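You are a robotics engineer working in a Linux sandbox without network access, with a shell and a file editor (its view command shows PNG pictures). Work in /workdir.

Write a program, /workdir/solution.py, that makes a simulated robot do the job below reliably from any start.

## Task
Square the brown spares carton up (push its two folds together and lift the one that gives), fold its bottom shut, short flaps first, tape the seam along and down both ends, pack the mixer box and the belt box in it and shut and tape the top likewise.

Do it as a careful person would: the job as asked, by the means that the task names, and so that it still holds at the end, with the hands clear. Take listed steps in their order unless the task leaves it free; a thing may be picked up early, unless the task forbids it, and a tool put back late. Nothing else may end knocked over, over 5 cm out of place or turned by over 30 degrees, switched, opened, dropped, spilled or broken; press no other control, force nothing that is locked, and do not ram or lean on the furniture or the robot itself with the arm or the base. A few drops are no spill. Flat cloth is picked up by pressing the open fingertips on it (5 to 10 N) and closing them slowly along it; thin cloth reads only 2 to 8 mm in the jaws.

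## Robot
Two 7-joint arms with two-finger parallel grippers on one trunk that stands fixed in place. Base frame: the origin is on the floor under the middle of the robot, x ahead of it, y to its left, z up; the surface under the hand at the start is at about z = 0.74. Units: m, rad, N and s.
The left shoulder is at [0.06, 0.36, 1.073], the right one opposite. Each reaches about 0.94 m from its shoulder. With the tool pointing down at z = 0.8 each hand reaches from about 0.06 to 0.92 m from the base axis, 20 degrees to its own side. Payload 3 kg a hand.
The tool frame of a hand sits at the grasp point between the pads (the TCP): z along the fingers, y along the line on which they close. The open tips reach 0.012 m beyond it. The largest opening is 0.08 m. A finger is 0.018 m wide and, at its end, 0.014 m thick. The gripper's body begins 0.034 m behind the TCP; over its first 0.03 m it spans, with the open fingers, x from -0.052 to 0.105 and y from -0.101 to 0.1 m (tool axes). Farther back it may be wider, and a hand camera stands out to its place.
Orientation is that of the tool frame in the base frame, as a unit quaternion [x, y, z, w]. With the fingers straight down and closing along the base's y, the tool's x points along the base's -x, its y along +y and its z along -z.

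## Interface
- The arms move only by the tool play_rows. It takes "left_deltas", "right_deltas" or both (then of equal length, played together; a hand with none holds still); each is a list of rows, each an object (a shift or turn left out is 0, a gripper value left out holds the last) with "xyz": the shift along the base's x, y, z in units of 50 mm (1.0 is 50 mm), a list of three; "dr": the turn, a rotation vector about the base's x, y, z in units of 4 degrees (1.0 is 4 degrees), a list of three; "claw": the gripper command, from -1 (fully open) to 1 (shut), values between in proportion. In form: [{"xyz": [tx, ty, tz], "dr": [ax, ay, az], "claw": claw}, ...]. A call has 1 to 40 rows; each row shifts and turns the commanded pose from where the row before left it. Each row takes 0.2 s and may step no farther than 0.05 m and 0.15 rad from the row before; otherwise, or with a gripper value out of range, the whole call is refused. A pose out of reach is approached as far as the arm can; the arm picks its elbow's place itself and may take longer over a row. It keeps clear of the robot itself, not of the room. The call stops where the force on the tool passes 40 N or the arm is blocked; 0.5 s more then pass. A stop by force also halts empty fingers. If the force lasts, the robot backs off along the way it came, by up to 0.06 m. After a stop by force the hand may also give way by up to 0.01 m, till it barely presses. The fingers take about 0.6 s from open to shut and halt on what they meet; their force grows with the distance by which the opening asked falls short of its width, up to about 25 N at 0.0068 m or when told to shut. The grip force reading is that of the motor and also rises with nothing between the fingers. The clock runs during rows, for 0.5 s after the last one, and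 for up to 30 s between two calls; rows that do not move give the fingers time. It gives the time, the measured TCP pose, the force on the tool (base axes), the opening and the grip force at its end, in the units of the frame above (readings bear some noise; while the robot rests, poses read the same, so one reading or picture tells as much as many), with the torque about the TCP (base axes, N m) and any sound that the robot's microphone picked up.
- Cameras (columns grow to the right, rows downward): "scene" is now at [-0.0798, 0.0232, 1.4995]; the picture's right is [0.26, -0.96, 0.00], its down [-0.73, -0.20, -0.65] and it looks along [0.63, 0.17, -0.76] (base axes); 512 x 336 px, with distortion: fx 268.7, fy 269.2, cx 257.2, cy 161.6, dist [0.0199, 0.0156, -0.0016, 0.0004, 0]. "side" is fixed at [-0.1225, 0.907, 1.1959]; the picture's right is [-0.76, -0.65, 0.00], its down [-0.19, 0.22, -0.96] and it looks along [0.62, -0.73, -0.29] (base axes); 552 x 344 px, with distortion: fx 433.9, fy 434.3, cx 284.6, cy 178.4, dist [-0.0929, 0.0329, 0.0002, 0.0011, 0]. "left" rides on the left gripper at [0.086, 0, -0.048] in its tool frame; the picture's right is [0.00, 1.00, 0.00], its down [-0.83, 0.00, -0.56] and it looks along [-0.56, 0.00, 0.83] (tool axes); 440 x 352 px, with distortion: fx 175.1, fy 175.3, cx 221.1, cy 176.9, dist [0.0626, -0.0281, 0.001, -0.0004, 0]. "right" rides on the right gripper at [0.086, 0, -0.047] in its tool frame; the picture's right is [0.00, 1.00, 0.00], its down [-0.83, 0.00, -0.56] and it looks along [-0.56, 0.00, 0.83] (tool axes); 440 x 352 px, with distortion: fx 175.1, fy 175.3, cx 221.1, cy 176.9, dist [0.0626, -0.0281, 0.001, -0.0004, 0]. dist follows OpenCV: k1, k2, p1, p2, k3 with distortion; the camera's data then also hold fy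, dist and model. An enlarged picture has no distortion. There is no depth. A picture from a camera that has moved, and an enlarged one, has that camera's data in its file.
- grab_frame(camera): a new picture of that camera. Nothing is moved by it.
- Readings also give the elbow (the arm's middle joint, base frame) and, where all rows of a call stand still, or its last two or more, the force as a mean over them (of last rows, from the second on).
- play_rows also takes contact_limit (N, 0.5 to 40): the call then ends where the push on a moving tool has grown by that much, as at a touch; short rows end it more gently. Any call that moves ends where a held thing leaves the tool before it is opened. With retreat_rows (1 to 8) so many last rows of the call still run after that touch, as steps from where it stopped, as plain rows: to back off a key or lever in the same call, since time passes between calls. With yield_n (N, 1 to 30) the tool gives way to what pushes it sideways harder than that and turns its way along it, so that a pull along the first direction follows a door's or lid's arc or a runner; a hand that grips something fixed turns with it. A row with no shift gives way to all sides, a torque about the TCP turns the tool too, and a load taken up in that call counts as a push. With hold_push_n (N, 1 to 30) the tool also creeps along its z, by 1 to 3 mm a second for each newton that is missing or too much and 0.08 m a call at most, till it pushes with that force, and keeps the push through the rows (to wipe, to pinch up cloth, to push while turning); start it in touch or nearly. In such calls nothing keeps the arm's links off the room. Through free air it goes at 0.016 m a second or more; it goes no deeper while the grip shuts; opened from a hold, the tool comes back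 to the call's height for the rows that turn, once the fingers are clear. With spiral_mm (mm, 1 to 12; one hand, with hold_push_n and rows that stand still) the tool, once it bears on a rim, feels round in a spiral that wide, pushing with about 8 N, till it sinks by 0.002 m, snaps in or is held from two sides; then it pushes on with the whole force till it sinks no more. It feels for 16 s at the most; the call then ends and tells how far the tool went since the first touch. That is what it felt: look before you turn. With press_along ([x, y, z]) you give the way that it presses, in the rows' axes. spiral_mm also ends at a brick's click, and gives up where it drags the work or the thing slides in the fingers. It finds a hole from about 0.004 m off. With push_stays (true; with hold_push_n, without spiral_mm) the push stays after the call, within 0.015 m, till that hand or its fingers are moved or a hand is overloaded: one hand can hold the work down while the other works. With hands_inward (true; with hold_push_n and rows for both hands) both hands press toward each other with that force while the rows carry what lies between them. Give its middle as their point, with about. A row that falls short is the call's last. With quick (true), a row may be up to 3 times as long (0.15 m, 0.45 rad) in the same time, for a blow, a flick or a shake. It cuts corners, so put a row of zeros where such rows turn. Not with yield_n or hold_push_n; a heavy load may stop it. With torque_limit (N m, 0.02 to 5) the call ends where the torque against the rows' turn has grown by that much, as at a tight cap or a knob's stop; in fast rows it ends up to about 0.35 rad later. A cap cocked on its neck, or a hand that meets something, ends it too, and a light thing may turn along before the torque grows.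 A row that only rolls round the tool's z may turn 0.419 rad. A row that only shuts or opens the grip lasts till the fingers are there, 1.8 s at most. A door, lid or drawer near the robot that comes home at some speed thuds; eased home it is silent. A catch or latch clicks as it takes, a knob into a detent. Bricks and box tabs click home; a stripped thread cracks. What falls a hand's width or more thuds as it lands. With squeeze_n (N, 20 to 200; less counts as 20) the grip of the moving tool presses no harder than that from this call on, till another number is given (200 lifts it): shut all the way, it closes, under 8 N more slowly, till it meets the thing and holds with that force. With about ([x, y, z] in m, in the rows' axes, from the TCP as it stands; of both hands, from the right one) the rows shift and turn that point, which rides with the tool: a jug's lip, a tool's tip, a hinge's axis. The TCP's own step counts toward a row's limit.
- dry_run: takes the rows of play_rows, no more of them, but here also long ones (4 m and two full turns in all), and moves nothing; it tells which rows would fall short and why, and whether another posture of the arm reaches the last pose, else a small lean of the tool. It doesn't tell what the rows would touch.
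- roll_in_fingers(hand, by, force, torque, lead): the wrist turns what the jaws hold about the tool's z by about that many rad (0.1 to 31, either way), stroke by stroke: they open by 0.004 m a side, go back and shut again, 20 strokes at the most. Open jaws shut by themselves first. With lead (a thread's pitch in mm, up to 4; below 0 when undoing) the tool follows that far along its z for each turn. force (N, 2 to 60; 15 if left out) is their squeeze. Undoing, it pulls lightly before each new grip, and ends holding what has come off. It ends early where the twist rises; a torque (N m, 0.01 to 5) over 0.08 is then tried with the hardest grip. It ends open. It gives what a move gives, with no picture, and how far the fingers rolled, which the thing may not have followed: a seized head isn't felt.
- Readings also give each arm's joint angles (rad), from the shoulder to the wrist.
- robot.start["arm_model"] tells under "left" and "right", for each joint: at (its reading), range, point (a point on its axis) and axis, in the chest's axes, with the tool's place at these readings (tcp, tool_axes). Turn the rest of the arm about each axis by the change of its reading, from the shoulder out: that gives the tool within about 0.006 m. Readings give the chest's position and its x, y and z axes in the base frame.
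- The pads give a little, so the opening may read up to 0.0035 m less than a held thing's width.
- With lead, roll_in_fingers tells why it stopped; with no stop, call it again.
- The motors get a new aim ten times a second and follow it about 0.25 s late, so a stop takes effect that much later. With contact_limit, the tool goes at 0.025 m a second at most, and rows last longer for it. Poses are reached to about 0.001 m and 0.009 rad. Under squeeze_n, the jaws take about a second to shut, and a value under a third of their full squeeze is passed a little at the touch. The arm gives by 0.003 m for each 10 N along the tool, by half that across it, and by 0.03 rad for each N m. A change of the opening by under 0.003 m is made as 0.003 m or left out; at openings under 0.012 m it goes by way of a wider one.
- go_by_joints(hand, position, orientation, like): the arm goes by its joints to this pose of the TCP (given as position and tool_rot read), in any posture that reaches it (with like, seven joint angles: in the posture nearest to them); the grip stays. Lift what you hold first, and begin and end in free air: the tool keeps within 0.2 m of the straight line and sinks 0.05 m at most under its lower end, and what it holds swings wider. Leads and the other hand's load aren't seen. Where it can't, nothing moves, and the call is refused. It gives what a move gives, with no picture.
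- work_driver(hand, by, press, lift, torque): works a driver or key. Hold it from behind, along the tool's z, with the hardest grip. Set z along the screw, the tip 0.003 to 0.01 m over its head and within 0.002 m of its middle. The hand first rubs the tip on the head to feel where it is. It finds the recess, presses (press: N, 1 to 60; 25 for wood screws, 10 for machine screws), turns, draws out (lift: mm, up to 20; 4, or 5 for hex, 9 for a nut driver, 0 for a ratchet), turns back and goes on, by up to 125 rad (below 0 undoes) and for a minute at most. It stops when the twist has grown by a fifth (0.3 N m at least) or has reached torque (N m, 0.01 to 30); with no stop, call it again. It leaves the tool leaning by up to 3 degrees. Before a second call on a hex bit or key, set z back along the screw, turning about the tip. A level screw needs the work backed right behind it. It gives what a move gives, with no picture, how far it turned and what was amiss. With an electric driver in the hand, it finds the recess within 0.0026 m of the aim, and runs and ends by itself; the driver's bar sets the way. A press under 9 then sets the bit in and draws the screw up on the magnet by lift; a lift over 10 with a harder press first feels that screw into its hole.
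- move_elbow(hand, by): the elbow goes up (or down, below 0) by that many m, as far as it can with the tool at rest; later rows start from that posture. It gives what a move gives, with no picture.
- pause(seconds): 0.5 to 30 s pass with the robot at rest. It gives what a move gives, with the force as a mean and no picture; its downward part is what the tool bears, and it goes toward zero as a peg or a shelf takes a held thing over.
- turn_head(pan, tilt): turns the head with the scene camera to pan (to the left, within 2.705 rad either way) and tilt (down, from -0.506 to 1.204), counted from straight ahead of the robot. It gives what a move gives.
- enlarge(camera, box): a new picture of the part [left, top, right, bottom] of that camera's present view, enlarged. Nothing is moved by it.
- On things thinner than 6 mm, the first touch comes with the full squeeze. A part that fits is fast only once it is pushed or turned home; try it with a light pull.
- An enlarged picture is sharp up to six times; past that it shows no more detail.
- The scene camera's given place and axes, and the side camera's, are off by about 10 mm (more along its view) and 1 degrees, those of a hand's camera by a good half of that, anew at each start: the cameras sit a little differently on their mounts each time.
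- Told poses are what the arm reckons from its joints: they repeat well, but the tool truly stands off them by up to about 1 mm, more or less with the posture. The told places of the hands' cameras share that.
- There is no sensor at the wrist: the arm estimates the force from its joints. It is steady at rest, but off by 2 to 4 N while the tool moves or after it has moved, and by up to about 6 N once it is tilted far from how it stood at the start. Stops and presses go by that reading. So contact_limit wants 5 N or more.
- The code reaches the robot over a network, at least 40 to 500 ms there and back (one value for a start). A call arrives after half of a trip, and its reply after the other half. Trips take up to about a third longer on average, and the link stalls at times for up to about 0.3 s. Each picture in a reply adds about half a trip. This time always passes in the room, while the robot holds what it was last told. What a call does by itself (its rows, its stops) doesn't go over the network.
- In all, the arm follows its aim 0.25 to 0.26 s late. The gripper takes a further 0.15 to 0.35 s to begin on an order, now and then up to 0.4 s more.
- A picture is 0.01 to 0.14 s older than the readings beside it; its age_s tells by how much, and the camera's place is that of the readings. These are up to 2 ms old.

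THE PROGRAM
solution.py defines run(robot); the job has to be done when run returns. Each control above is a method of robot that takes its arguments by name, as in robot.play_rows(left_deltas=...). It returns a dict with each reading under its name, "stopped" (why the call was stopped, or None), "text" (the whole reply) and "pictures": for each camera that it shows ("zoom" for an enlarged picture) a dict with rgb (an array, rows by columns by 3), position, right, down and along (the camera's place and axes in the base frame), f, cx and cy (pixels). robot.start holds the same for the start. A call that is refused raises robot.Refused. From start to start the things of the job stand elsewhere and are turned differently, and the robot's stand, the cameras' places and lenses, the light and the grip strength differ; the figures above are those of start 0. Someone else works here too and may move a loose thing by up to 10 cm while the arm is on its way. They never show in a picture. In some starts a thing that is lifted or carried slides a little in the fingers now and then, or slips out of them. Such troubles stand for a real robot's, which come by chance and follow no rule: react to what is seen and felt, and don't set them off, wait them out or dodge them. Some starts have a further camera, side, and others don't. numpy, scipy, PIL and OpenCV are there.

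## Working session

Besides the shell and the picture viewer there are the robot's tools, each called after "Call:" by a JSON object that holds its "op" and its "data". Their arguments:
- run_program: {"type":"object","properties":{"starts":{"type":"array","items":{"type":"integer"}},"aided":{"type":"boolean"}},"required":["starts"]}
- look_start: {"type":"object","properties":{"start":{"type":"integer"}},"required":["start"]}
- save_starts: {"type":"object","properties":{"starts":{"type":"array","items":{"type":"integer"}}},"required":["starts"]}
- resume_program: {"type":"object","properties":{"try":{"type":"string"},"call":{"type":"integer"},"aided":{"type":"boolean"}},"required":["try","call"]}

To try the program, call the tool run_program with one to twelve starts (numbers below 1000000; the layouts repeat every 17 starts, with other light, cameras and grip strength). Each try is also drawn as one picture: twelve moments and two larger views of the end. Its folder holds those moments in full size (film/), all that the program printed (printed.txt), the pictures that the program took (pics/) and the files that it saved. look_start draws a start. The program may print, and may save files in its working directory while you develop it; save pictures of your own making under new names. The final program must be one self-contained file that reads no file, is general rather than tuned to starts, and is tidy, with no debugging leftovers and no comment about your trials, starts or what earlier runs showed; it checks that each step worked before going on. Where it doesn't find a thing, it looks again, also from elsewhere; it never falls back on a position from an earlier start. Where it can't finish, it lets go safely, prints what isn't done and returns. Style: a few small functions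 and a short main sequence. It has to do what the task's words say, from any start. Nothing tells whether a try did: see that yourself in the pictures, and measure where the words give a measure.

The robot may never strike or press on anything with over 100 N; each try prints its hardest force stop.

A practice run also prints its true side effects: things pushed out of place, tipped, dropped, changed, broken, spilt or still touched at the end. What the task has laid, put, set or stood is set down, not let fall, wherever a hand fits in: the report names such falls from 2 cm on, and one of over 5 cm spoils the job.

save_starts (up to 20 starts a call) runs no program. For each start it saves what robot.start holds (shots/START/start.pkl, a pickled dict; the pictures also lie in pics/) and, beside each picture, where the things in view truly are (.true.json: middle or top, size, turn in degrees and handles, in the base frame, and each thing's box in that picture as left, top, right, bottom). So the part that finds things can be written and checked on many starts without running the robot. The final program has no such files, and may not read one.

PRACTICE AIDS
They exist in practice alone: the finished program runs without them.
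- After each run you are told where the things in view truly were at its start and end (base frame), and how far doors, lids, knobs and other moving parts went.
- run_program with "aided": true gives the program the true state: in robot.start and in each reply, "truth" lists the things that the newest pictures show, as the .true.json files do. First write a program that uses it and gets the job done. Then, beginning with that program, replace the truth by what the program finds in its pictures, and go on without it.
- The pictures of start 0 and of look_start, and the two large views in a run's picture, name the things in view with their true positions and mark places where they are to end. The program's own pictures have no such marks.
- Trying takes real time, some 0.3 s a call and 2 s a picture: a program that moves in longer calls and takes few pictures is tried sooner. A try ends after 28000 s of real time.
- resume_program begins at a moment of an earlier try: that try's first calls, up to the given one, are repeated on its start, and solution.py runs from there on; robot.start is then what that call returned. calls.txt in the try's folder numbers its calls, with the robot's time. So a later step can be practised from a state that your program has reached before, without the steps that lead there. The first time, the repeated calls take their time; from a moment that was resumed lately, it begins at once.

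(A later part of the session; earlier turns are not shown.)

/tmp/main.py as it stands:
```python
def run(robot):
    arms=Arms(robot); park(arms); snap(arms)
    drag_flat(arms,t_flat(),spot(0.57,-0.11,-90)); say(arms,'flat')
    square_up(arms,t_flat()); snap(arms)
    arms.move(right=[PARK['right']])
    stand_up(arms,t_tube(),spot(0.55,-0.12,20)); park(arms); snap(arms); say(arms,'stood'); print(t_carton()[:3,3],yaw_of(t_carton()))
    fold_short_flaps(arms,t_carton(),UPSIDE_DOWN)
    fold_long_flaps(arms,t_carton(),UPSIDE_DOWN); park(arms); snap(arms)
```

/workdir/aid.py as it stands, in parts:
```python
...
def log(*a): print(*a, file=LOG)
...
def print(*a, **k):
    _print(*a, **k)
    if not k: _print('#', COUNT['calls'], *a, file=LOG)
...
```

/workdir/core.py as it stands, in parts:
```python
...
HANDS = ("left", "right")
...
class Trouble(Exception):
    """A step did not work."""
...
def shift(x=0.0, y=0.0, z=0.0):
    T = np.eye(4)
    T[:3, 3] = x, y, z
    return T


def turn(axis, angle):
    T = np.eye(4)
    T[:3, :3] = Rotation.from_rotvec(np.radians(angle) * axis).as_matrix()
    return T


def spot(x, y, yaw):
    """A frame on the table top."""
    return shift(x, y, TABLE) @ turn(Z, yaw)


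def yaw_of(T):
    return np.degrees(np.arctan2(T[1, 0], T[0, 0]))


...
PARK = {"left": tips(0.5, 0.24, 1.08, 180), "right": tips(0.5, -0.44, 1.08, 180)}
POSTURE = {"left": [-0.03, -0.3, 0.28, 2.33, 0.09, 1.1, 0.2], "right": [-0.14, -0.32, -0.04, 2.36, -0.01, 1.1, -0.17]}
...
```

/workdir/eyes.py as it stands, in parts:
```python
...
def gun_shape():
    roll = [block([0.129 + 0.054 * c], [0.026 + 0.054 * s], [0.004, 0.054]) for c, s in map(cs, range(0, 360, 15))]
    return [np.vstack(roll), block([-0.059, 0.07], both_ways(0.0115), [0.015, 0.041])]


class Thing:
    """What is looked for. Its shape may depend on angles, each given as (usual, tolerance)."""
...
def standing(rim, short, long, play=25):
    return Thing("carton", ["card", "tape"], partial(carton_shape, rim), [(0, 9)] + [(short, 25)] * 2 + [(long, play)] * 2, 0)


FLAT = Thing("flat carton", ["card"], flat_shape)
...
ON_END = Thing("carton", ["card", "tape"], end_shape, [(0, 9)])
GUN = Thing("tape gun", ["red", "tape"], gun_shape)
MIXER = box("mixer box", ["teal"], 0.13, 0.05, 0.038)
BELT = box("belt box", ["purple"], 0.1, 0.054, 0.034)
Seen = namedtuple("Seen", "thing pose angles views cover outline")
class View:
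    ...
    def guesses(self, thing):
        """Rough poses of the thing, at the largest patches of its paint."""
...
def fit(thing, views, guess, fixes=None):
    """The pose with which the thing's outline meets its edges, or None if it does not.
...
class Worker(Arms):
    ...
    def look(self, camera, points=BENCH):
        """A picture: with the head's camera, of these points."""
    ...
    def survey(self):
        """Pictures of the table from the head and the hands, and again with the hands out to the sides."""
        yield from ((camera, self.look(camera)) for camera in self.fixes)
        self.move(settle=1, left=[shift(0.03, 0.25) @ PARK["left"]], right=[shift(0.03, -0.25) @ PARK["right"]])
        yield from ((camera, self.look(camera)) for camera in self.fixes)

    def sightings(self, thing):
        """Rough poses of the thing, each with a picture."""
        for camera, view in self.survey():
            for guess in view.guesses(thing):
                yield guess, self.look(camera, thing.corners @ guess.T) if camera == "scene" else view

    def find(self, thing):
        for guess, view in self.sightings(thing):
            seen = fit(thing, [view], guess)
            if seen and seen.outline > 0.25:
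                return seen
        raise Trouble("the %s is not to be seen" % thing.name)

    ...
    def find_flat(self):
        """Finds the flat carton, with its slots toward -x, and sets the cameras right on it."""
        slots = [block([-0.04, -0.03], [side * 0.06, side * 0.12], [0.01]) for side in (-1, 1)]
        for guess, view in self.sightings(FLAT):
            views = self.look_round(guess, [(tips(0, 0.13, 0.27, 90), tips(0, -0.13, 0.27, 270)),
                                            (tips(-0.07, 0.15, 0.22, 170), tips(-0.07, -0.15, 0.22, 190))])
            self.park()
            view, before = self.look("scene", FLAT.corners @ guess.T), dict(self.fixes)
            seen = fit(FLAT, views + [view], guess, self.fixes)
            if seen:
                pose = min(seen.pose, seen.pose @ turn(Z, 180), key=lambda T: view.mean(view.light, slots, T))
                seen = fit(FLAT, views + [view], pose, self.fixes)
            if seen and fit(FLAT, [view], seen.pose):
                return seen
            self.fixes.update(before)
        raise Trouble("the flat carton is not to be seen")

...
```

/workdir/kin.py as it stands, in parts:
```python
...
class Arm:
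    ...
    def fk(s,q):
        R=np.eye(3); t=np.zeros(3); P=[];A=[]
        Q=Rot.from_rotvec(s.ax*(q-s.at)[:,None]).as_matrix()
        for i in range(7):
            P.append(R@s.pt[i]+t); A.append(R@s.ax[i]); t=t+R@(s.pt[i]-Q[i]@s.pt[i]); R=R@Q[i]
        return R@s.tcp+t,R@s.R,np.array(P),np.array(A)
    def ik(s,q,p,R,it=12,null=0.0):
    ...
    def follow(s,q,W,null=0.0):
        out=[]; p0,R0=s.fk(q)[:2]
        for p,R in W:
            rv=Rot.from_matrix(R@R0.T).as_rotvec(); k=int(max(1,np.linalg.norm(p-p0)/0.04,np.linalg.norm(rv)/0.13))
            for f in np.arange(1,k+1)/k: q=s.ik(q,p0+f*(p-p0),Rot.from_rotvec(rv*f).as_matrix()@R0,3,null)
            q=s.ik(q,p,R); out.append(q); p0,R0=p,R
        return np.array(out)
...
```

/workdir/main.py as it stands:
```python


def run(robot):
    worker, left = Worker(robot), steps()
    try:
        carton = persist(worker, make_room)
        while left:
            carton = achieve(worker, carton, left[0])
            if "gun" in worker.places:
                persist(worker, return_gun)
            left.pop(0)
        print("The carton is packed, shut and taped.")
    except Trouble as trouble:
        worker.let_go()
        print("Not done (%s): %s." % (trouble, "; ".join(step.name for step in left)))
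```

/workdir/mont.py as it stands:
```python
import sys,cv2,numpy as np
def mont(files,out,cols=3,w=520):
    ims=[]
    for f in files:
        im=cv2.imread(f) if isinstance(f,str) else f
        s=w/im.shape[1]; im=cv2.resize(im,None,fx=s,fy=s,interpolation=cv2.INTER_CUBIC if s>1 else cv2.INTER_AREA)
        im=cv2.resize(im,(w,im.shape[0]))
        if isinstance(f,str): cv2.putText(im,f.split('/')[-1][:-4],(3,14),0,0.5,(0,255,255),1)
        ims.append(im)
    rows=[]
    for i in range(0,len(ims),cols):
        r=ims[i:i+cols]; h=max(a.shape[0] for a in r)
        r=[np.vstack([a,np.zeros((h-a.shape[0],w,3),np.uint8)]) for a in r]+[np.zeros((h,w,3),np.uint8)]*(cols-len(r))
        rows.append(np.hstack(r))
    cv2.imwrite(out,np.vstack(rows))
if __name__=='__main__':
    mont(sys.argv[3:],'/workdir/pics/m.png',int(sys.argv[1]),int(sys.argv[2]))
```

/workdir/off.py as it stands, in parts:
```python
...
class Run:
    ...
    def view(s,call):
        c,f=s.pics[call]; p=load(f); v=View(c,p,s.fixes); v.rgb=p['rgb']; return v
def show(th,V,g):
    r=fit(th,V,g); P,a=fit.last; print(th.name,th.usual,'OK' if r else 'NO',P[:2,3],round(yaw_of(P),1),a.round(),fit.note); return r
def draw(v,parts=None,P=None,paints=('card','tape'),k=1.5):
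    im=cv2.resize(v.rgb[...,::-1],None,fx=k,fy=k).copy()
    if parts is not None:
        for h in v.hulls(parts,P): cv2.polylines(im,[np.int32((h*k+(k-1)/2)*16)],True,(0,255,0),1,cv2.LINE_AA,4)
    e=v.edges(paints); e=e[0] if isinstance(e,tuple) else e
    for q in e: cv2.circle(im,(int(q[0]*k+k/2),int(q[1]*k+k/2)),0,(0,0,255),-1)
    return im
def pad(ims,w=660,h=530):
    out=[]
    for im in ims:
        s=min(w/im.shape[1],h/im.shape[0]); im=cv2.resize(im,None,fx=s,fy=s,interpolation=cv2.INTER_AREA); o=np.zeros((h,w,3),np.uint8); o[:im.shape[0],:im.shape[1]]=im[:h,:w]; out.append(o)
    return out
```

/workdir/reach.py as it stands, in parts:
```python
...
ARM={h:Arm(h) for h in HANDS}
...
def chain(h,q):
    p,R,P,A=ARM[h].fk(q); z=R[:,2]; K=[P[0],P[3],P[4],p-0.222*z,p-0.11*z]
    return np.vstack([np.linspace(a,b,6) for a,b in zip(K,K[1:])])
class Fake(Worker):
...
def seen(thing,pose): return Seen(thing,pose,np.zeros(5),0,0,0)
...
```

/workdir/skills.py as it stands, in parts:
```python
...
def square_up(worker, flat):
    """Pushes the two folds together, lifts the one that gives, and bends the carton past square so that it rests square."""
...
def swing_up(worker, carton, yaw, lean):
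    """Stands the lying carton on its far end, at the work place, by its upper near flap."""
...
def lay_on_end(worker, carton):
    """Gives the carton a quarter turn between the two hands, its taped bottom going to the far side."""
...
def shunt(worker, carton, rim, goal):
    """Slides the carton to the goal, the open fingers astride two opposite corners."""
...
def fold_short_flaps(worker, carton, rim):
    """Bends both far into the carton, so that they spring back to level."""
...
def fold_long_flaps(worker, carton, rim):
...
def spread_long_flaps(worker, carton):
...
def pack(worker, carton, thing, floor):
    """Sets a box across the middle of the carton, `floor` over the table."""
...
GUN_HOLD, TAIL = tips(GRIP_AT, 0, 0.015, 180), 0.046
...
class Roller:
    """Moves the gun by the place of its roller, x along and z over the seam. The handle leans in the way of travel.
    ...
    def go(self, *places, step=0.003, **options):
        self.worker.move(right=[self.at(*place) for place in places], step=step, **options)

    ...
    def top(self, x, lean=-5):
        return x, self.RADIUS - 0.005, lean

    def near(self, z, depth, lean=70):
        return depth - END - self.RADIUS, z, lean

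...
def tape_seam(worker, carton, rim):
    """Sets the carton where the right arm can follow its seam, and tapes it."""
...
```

```bash
cd /workdir && cat > post.py <<'E'
"""offline: margins of every step for several park postures"""
import reach as RR
from reach import *
from multiprocessing import Pool
exec(open('main.py').read(),RR.__dict__)
RR.handle_line=lambda w: np.zeros(2)
class F(Fake):
    def __init__(s,post):
        s.post=post; s.el={h:9 for h in HANDS}; s.now={'right_finger_gap':0.022}; Fake.__init__(s)
    def park(s):
        s.aim=dict(PARK); s.q={h:ARM[h].ik(np.array(s.post[h]),PARK[h][:3,3],PARK[h][:3,:3]) for h in HANDS}
    def let_go(s): pass
    def attempt(s,f,*a,**k): f(*a,**k)
    def find_carton(s,*t): return s.next
    def move(s,**k):
        P={h:k[h] for h in HANDS if h in k}; s.n+=1
        for i in range(max(map(len,P.values()))):
            for h in P:
                T=P[h][min(i,len(P[h])-1)]; a=ARM[h]; s.aim[h]=T
                if s.worst[h][0]<-0.5: continue
                s.q[h]=q=a.follow(s.q[h],[(T[:3,3],T[:3,:3])],null=0.01)[0]
                m=np.minimum(q-a.lim[:,0],a.lim[:,1]-q); p,_,J,_=a.fk(q); v=m.min() if np.linalg.norm(p-T[:3,3])<0.002 else -9
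                if v<s.worst[h][0]: s.worst[h]=(max(v,-9),m.argmin()+1,s.n)
                s.el[h]=min(s.el[h],np.hypot(J[3][0]+0.08,J[3][1]))
            C=[chain(h,s.q[h]) for h in HANDS]; s.d=min(s.d,(np.linalg.norm(C[0][:,None]-C[1][None],axis=2).min(),s.n))
def noop(*a,**k): pass
RR.Roller.check=noop; RR.Roller.feel_top=lambda s,x: s.go(s.top(x))
def roll(s,wall,start,end,depths):
    s.go(wall(start,-0.007),wall(start,depths[0]),wall(end,depths[0]+.1*abs(end-start))); return depths[0]
RR.Roller.roll=roll; RR.Roller.cut=lambda s: s.go(s.near(0.004-TAIL,.008,52),s.near(0.004-TAIL,.006,38))
def job(arg):
    name,post,(x,y,fy)=arg; w=F(post); w.places['carton']=O=spot(x,y,-10); fx=min(.55,x+.065); T=spot(min(0.555,x+0.05),y,np.interp(x,[.46,.505],[26,22]))
    w.things={GUN:spot(.55,y-.36,15),MIXER:spot(.36,fy+.37,90),BELT:spot(.72,fy+.37,90)}
    st=lambda rim,a,b,P: seen(standing(rim,a,b),P)
    if name=='square': RR.square_up(w,seen(RR.FLAT,spot(fx,fy,-90)))
    if name=='swing1': RR.swing_up(w,seen(RR.TUBE,spot(fx,fy+.075,-90)),-10,0)
    if name=='shortB': RR.fold_short_flaps(w,st(.176,0,0,O),.176)
    if name=='longB': RR.fold_long_flaps(w,st(.176,88,0,O),.176)
    if name=='shuntB': RR.shunt(w,st(.176,88,50,O),.176,T)
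    w.things={RR.GUN:spot(.55,y-.36,15),RR.MIXER:spot(.36,fy+.37,90),RR.BELT:spot(.72,fy+.37,90)}
    if name=='tapeB': RR.tape_seam(w,st(.176,88,50,T),.176)
    if name=='lay': RR.lay_on_end(w,st(.176,90,90,T))
    if name=='swing2': RR.swing_up(w,seen(RR.ON_END,T@turn(Z,-90)),-100,20)
    if name=='spread': RR.spread_long_flaps(w,st(.102,0,0,O))
    if name=='mixer': RR.pack(w,st(.102,0,-58,O),RR.MIXER,.006)
    if name=='belt': RR.pack(w,st(.102,0,-58,O),RR.BELT,.044)
    if name=='shortT': RR.fold_short_flaps(w,st(.102,0,-58,O),.102)
    if name=='longT': RR.fold_long_flaps(w,st(.102,88,-58,O),.102)
    if name=='shuntT': RR.shunt(w,st(.102,88,50,O),.102,T)
    if name=='tapeT': RR.tape_seam(w,st(.102,88,50,T),.102)
    return w.worst,w.el,w.d
NAMES='square swing1 shortB longB shuntB tapeB lay swing2 spread mixer belt shortT longT shuntT tapeT'.split()
PLACES=[(.46,-.11,-.13),(.5,-.11,-.13),(.555,-.11,-.13),(.555,-.0585,.02)]
def posture(l,r): return {'left':[l,-0.3,0.25-l,2.33,0.1,1.1,0.2],'right':[r,-0.32,-0.18-r,2.36,0,1.1,-0.17]}
if __name__=='__main__':
    P=eval(sys.argv[1]); names=sys.argv[2:] or NAMES
    with Pool() as pool:
        for name in names:
            line=''
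            for l,r in P:
                R=pool.map(job,[(name,posture(l,r),p) for p in PLACES])
                line+=' | '+' '.join('%5.2fj%d e%.2f'%(*min(w[h] for w,_,_ in R)[:2],min(e[h] for _,e,_ in R)) if R[0][0][h][0]<9 else '      -      ' for h in HANDS)+' d%.2f'%min(d for _,_,d in R)[0]
            print('%-7s'%name+line,flush=True)
E
nproc; time python3 post.py "[(-0.22,0.06),(-0.03,-0.14),(0.2,-0.34),(0.4,-0.54)]"
```

```text
2
square  |  0.56j4 e0.43  0.50j4 e0.33 d0.14 |  0.56j4 e0.43  0.49j4 e0.36 d0.14 |  0.56j4 e0.41  0.48j4 e0.37 d0.14 |  0.56j4 e0.39  0.47j4 e0.38 d0.14
swing1  | -0.22j2 e0.09       -       d0.25 | -0.72j6 e0.07       -       d0.25 |  0.19j4 e0.15       -       d0.24 |  0.17j4 e0.32       -       d0.24
shortB  |  0.56j4 e0.32  0.44j4 e0.42 d0.17 |  0.57j4 e0.33  0.44j4 e0.43 d0.19 |  0.57j4 e0.34  0.44j4 e0.44 d0.20 |  0.57j4 e0.33  0.43j4 e0.45 d0.21
longB   |  0.71j4 e0.37  0.23j4 e0.38 d0.17 |  0.71j4 e0.37  0.24j4 e0.39 d0.17 |  0.71j4 e0.36  0.26j4 e0.39 d0.17 |  0.72j4 e0.34  0.27j4 e0.37 d0.17
shuntB  |  0.36j4 e0.34  0.75j4 e0.41 d0.21 |  0.36j4 e0.34  0.76j4 e0.41 d0.22 |  0.36j4 e0.32  0.76j4 e0.41 d0.23 |  0.36j4 e0.30  0.76j4 e0.42 d0.24
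tapeB   |  0.20j7 e0.34  0.16j4 e0.39 d0.14 |  0.26j7 e0.36  0.17j4 e0.36 d0.15 |  0.33j7 e0.36  0.17j4 e0.33 d0.17 |  0.39j7 e0.35  0.17j4 e0.30 d0.18
lay     |  0.15j5 e0.36  0.37j7 e0.51 d0.39 |  0.12j5 e0.36  0.35j7 e0.52 d0.39 |  0.09j5 e0.37  0.33j7 e0.54 d0.39 |  0.06j5 e0.34  0.31j7 e0.55 d0.39
swing2  | -0.57j3 e0.08       -       d0.22 | -0.63j3 e0.14       -       d0.22 |  0.58j2 e0.34       -       d0.22 |  0.66j2 e0.31       -       d0.22
spread  |  0.70j4 e0.38  0.27j4 e0.39 d0.19 |  0.71j4 e0.38  0.28j4 e0.39 d0.19 |  0.72j4 e0.37  0.28j4 e0.38 d0.19 |  0.73j4 e0.36  0.28j4 e0.36 d0.19
mixer   |  0.04j4 e0.31       -       d0.28 |  0.05j4 e0.35       -       d0.28 |  0.05j4 e0.37       -       d0.28 |  0.06j4 e0.34       -       d0.28
belt    |  0.84j2 e0.40       -       d0.28 |  0.87j2 e0.38       -       d0.28 |  0.90j2 e0.36       -       d0.28 |  0.90j2 e0.34       -       d0.28
shortT  |  0.55j4 e0.33  0.59j4 e0.43 d0.19 |  0.55j4 e0.33  0.59j4 e0.44 d0.20 |  0.54j4 e0.34  0.59j4 e0.46 d0.21 |  0.54j4 e0.33  0.58j4 e0.48 d0.22
longT   |  0.67j4 e0.37  0.20j4 e0.23 d0.17 |  0.67j4 e0.36  0.23j4 e0.36 d0.17 |  0.67j4 e0.34  0.25j4 e0.38 d0.17 |  0.68j4 e0.31  0.25j4 e0.38 d0.17
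shuntT  |  0.38j4 e0.28  0.79j4 e0.42 d0.22 |  0.38j4 e0.27  0.78j4 e0.42 d0.23 |  0.37j4 e0.23  0.78j4 e0.43 d0.24 |  0.37j4 e0.21  0.77j4 e0.44 d0.25
tapeT   |  0.12j7 e0.34  0.22j4 e0.40 d0.14 |  0.18j7 e0.36  0.22j4 e0.38 d0.16 |  0.25j7 e0.37  0.22j4 e0.37 d0.17 |  0.32j7 e0.35  0.21j4 e0.35 d0.18
real	0m5.511s
user	0m10.419s
sys	0m0.077s
```

```bash
cd /workdir && python3 - <<'E'
import glob,re
rows=[]
for d in sorted(glob.glob('runs/06[79]_*')+glob.glob('runs/07[13]_*')):
    L=open(d+'/log.txt').read(); g=re.findall(r'grip (\d+)\n',L)
    picks=len(re.findall(r'grip:\d+ .*R\[.*g2[12]\.',L)); 
    outs=re.findall(r'^(\d+) (\w+):\d+ .*?([LR])\[ *\S+ +\S+ +(\S+?) *\].*STOP in row (\d+).*held thing left',L,re.M)
    sags=re.findall(r'tape_seam:\d+ .*sag(\S+) tw',L)[1::2]
    rows.append((int(g[0]) if g else 0,d[5:],picks,[(o[1],o[2],o[3],o[4]) for o in outs],sags))
for r in sorted(rows): print(*r)
E
```

```text
0 073_start68 0 [] []
21 073_start75 4 [('tape_seam', 'R', '0.926', '9')] ['0.7', '13.0', '1.5']
23 069_start58 6 [] ['0.5', '0.3', '0.2', '0.0', '0.7', '0.2']
23 071_start60 2 [] ['0.8', '0.2']
24 069_start52 12 [('put_back', 'R', '1.135', '15')] ['0.9', '-0.5', '6.2', '4.1', '0.0', '0.6', '2.7', '0.1', '0.2', '-0.1', '3.5', '0.4']
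24 069_start57 5 [('tape_seam', 'R', '1.102', '20'), ('put_back', 'R', '1.198', '18')] ['0.8', '12.1', '0.2', '2.7']
24 071_start61 2 [] ['0.2', '0.7']
25 067_start47 4 [('carry', 'L', '0.819', '15'), ('put_back', 'R', '0.829', '32')] ['0.4', '0.2', '4.4', '-0.7', '0.3']
26 067_start34 5 [] ['0.3', '0.4', '-0.2', '-0.5', '-1.0', '-0.2']
26 071_start59 3 [('tape_seam', 'R', '1.015', '4')] ['1.0', '0.6']
26 071_start64 3 [('tape_seam', 'R', '0.938', '9')] ['0.8', '0.5']
26 073_start71 3 [('tape_seam', 'R', '0.89', '7')] ['0.5', '5.6']
26 073_start77 1 [('tape_seam', 'R', '1.028', '4')] []
28 069_start51 2 [('pack', 'L', '0.949', '6')] ['0.2', '0.6']
28 071_start67 3 [('put_back', 'R', '0.808', '23')] ['0.0', '-0.0']
31 071_start65 2 [] ['0.5', '0.3']
32 071_start62 1 [] ['0.6']
33 071_start63 2 [] ['0.4', '-0.1']
34 071_start66 2 [] ['0.4', '0.4']
37 069_start55 2 [] ['0.5', '0.1']
38 067_start48 7 [('tape_seam', 'R', '0.83', '9'), ('pack', 'L', '0.955', '6'), ('tape_seam', 'R', '1.076', '13')] ['0.1', '0.1', '-0.2', '-0.8', '0.5']
39 069_start53 3 [] ['-0.1', '0.2', '-0.2']
39 073_start76 2 [] ['-0.3', '0.3']
40 067_start43 5 [('tape_seam', 'R', '1.133', '9')] ['4.3', '3.2', '-1.1', '-1.1']
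41 069_start54 3 [('tape_seam', 'R', '0.895', '15')] ['-0.0', '0.7']
42 069_start56 2 [] ['0.1', '0.3']
42 073_start70 2 [] ['-0.3', '0.2']
42 073_start72 2 [] ['0.2', '0.3']
42 073_start73 2 [('pack', 'L', '0.981', '10')] ['0.3', '0.3']
44 073_start69 2 [] ['-0.0', '-0.2']
44 073_start74 2 [] ['-0.1', '0.4']
```

```bash
cd /workdir
cat > t.py <<'E'
from off import *
R=Run('073_start77'); print({c:v[0] for c,v in R.pics.items() if 155<c<170}); 
ims=[]
for c in (141+1,162,164,168):
    if c in R.pics: ims.append(cv2.resize(R.view(c).rgb[...,::-1],None,fx=2,fy=2))
cv2.imwrite('/tmp/a.png',np.vstack([np.hstack(pad(ims[:2])),np.hstack(pad(ims[2:4]))]))
E
python3 t.py
```

```text
{156: 'scene', 158: 'left', 159: 'right', 161: 'scene', 162: 'scene', 163: 'left', 164: 'right', 166: 'scene', 167: 'scene', 168: 'left', 169: 'right'}
```

```bash
cd /workdir && cat > t.py <<'E'
from off import *
R=Run('073_start77')
ims=[cv2.resize(R.view(c).rgb[...,::-1],None,fx=2,fy=2) for c in (142,162,164,169)]
ims[2]=ims[2][:352,220:660]
cv2.imwrite('/tmp/a.png',np.vstack([np.hstack(pad(ims[:2])),np.hstack(pad(ims[2:4]))]))
E
python3 t.py
```

```text
(no output)
```

View /tmp/a.png

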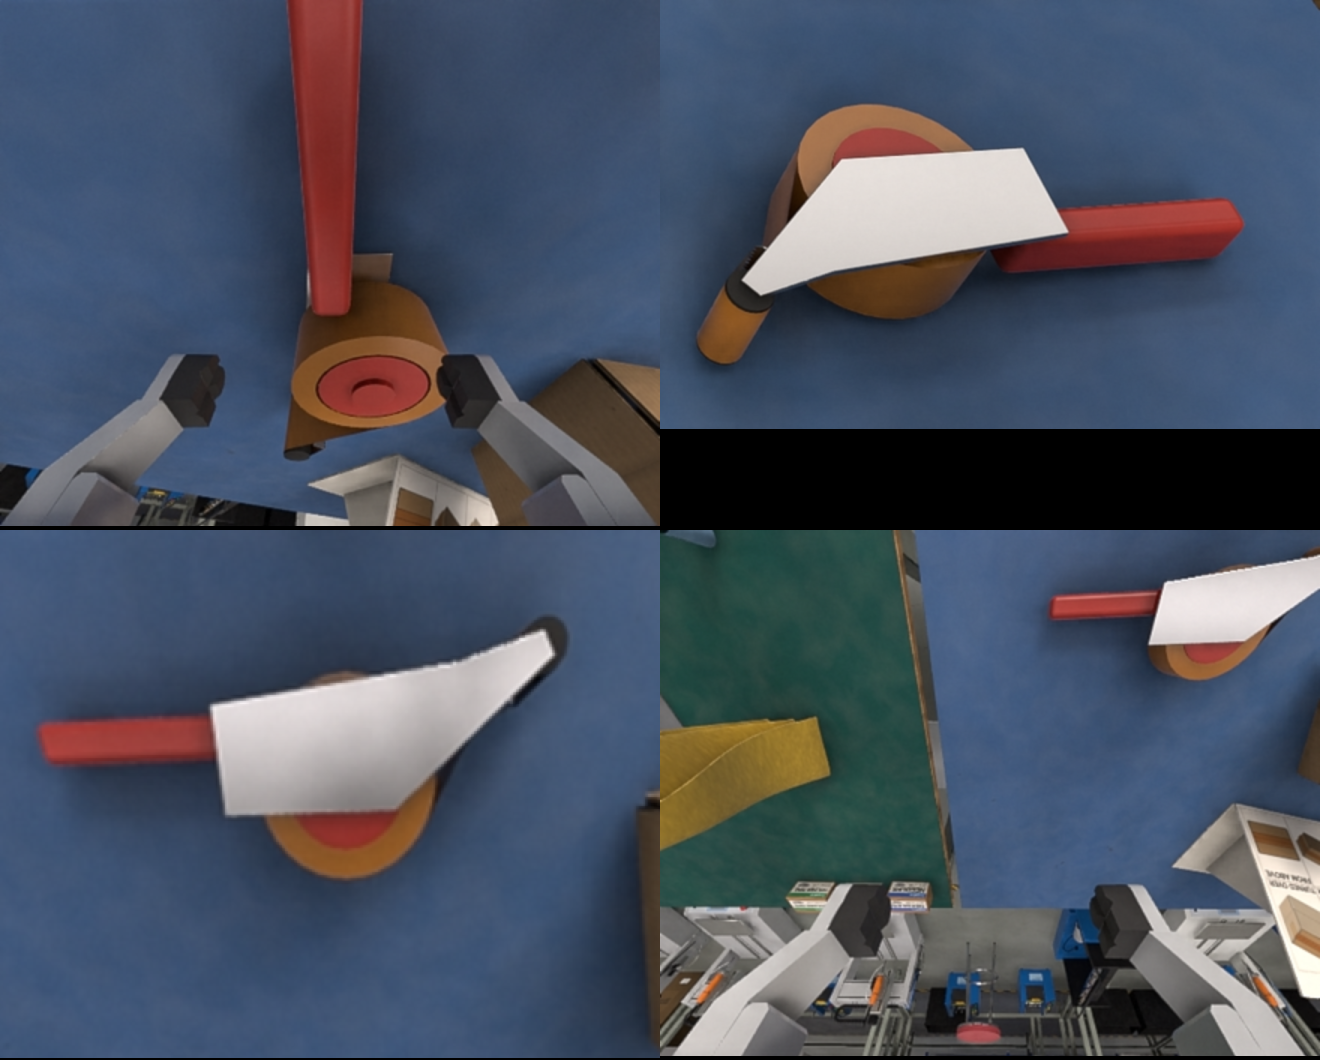

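```bash
cd /workdir && mkdir -p old/073 && cp core.py eyes.py skills.py main.py old/073/ && python3 - <<'E'
from reach import *
np.set_printoptions(precision=2,suppress=True)
for h,q in (('left',[0.4,-0.3,-0.15,2.33,0,1.1,0.2]),('right',[-0.25,-0.32,0.07,2.36,0,1.1,-0.17])):
    print(h,ARM[h].ik(np.array(q),PARK[h][:3,3],PARK[h][:3,:3]))
E
python3 - <<'E'
def sub(f,a,b):
    s=open(f).read(); assert s.count(a)==1,(f,a,s.count(a)); open(f,'w').write(s.replace(a,b))
sub('eyes.py','''GUN = Thing("tape gun", ["red", "tape"], gun_shape)
''','''GUN = Thing("tape gun", ["red", "tape"], gun_shape)
FALLEN_GUN = Thing("tape gun", ["red", "tape"], lambda: [part @ (shift(z=0.055) @ turn(X, 180)).T for part in gun_shape()])
''')
sub('eyes.py','''    def sightings(self, thing):
        """Rough poses of the thing, each with a picture."""
        for camera, view in self.survey():
            for guess in view.guesses(thing):
                yield guess, self.look(camera, thing.corners @ guess.T) if camera == "scene" else view

    def find(self, thing):
        for guess, view in self.sightings(thing):
''','''    def sightings(self, *things):
        """Rough poses of the things, each with a picture."""
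        for camera, view in self.survey():
            for thing in things:
                for guess in view.guesses(thing):
                    yield thing, guess, self.look(camera, thing.corners @ guess.T) if camera == "scene" else view

    def find(self, *things):
        """Finds one of these things."""
        for thing, guess, view in self.sightings(*things):
''')
sub('eyes.py','''        raise Trouble("the %s is not to be seen" % thing.name)''','''        raise Trouble("the %s is not to be seen" % things[0].name)''')
sub('eyes.py','for guess, view in self.sightings(FLAT):','for _, guess, view in self.sightings(FLAT):')
E
cat > t.py <<'E'
from off import *
R=Run('073_start77')
for c in (161,162,164,166,167,169):
    v=R.view(c)
    for th in (GUN,FALLEN_GUN):
        for g in v.guesses(th): print(c,th is FALLEN_GUN,round(yaw_of(g)),end=' '); show(th,[v],g)
print('upright gun')
for c in (139,140,142):
    v=R.view(c)
    for th in (GUN,FALLEN_GUN):
        for g in v.guesses(th): print(c,th is FALLEN_GUN,round(yaw_of(g)),end=' '); show(th,[v],g)
E
python3 t.py; grep -h "" runs/073_start77/printed.txt | tail -2
```

```text
left [ 0.39 -0.29 -0.12  2.33 -0.04  1.1   0.3 ]
right [-0.24 -0.32  0.06  2.36  0.02  1.1  -0.2 ]
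161 False 70 tape gun [] NO [ 0.429 -0.554] 69.6 [] (16, 0.39, 0.0, -895, 0.13)
161 True 90 tape gun [] OK [ 0.421 -0.553] 88.6 [] (38, 0.9, 0.0, -763, 0.3)
162 False 60 tape gun [] NO [ 0.418 -0.579] 89.2 [] (123, 0.8, 0.381, -14619, 0.22)
162 True 100 tape gun [] OK [ 0.419 -0.555] 88.1 [] (184, 0.88, 0.012, -10106, 0.31)
162 True 90 tape gun [] OK [ 0.419 -0.555] 88.0 [] (182, 0.87, 0.011, -10086, 0.3)
164 False 70 tape gun [] NO [ 0.436 -0.563] 72.7 [] (40, 0.54, 0.043, -2036, 0.16)
164 True 90 tape gun [] OK [ 0.428 -0.561] 91.4 [] (85, 0.93, 0.0, -1371, 0.38)
164 True -40 tape gun [] NO [ 0.75  -0.015] -40.0 [] (0, 0.0, 0.0, -1642, 0.0)
166 False 70 tape gun [] NO [ 0.43  -0.554] 70.1 [] (17, 0.41, 0.0, -912, 0.14)
166 True 90 tape gun [] OK [ 0.421 -0.551] 89.6 [] (38, 0.9, 0.0, -735, 0.3)
167 False 60 tape gun [] NO [ 0.418 -0.58 ] 89.1 [] (123, 0.79, 0.385, -14633, 0.22)
167 True 100 tape gun [] OK [ 0.419 -0.555] 88.0 [] (185, 0.89, 0.013, -10129, 0.31)
167 True 90 tape gun [] OK [ 0.419 -0.555] 88.0 [] (185, 0.89, 0.013, -10114, 0.31)
169 False 70 tape gun [] NO [ 0.437 -0.563] 73.1 [] (26, 0.5, 0.054, -3967, 0.1)
169 True 90 tape gun [] OK [ 0.428 -0.562] 91.8 [] (82, 1.0, 0.0, -3004, 0.34)
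169 True 90 tape gun [] NO [ 0.806 -0.133] 90.0 [] (0, 0.0, 0.0, -990, 0.0)
upright gun
139 False 30 tape gun [] OK [ 0.451 -0.515] 33.1 [] (60, 0.98, 0.0, 320, 0.43)
139 False -150 tape gun [] NO [ 0.853 -0.077] -150.0 [] (0, 0.0, 0.0, -899, 0.0)
139 True 50 tape gun [] NO [ 0.446 -0.51 ] 51.6 [] (33, 0.58, 0.0, 178, 0.25)
140 False 30 tape gun [] OK [ 0.45  -0.515] 33.4 [] (233, 1.0, 0.0, 9304, 0.41)
140 True 50 tape gun [] NO [ 0.448 -0.512] 53.2 [] (97, 0.47, 0.029, 6563, 0.17)
142 False -140 tape gun [] NO [ 0.49  -0.489] -145.2 [] (118, 0.83, 0.49, -1551, 0.3)
142 False 40 tape gun [] OK [ 0.453 -0.514] 33.5 [] (225, 0.97, 0.0, 10944, 0.56)
142 True -140 tape gun [] NO [ 0.483 -0.494] -145.6 [] (141, 0.93, 0.316, 2750, 0.39)
142 True 60 tape gun [] NO [ 0.46 -0.51] 34.4 [] (175, 0.93, 0.206, 5708, 0.42)
142 True -160 tape gun [] OK [ 0.678 -0.402] -161.2 [] (39, 0.64, 0.002, 4656, 0.16)
Trouble: the tape gun is not to be seen
Not done (it keeps failing): tape the bottom; lay it on its end; stand it upright; spread the long flaps; pack the mixer box; pack the belt box; fold the top's short flaps; fold the top's long flaps; tape the top.
```

```bash
cd /workdir && cat > t.py <<'E'
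from off import *
R=Run('073_start77'); P=spot(.4275,-.5607,91.7)
ims=[draw(R.view(162),FALLEN_GUN.parts,P,('red','tape'),2), draw(R.view(164),FALLEN_GUN.parts,P,('red','tape'),4)[0:700,400:1400]]
R2=R.view(140); ims.append(draw(R2,GUN.parts,spot(.4525,-.515,33.8),('red','tape'),2))
cv2.imwrite('/tmp/a.png',np.hstack(pad(ims,600,420)))
E
python3 t.py
```

```text
(no output)
```

View /tmp/a.png

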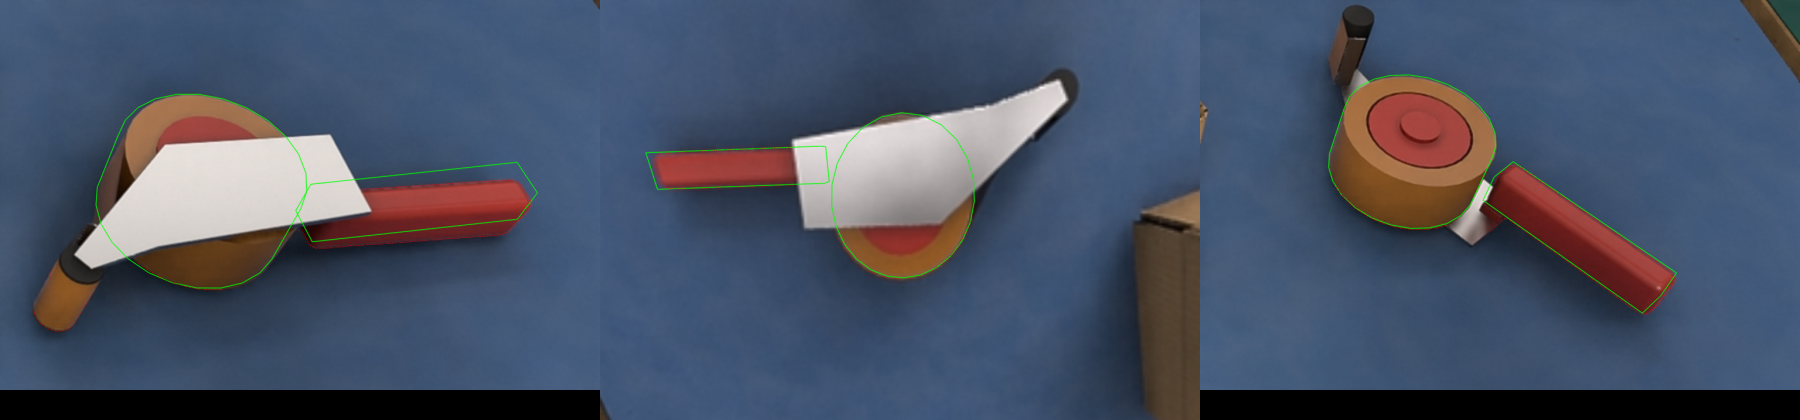

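```bash
cd /workdir && cat > t.py <<'E'
from off import *
R=Run('073_start77'); P=spot(.4275,-.5607,91.7); V=[R.view(c) for c in (162,164,169)]
def shape(a,b,z): return [part @ (shift(0.129,-0.026,0.056+z/1000) @ turn(Y,-a) @ turn(X,180+b) @ shift(-0.129,-0.026)).T for part in gun_shape()]
th=Thing('g',['red','tape'],shape,[(3,30),(0,30),(0,30)])
show(th,V,P); print(fit.last[1])
for a in (3,4,5):
    th=Thing('g',['red','tape'],lambda: [part @ (shift(z=0.046) @ turn(Y,-a) @ turn(X,180)).T for part in gun_shape()])
    for v in V: show(th,[v],P)
E
python3 t.py
```

```text
g [3 0 0] OK [ 0.427 -0.564] 91.5 [ 4. -1. -3.] (364, 0.95, 0.0, -13314, 0.36)
[ 4.401 -1.314 -3.049]
g [] OK [ 0.425 -0.564] 90.7 [] (198, 0.94, 0.0, -9183, 0.35)
g [] OK [ 0.428 -0.562] 91.2 [] (91, 1.0, 0.0, -1257, 0.42)
g [] OK [ 0.428 -0.562] 91.5 [] (82, 1.0, 0.0, -2861, 0.34)
g [] OK [ 0.425 -0.564] 91.5 [] (210, 1.0, 0.0, -9181, 0.37)
g [] OK [ 0.428 -0.563] 91.5 [] (90, 0.99, 0.0, -1333, 0.42)
g [] OK [ 0.428 -0.562] 91.6 [] (82, 1.0, 0.0, -2963, 0.34)
g [] OK [ 0.425 -0.563] 92.2 [] (200, 0.95, 0.0, -9304, 0.35)
g [] OK [ 0.428 -0.563] 91.7 [] (87, 0.96, 0.0, -1358, 0.4)
g [] OK [ 0.428 -0.563] 91.7 [] (82, 1.0, 0.0, -3119, 0.33)
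```

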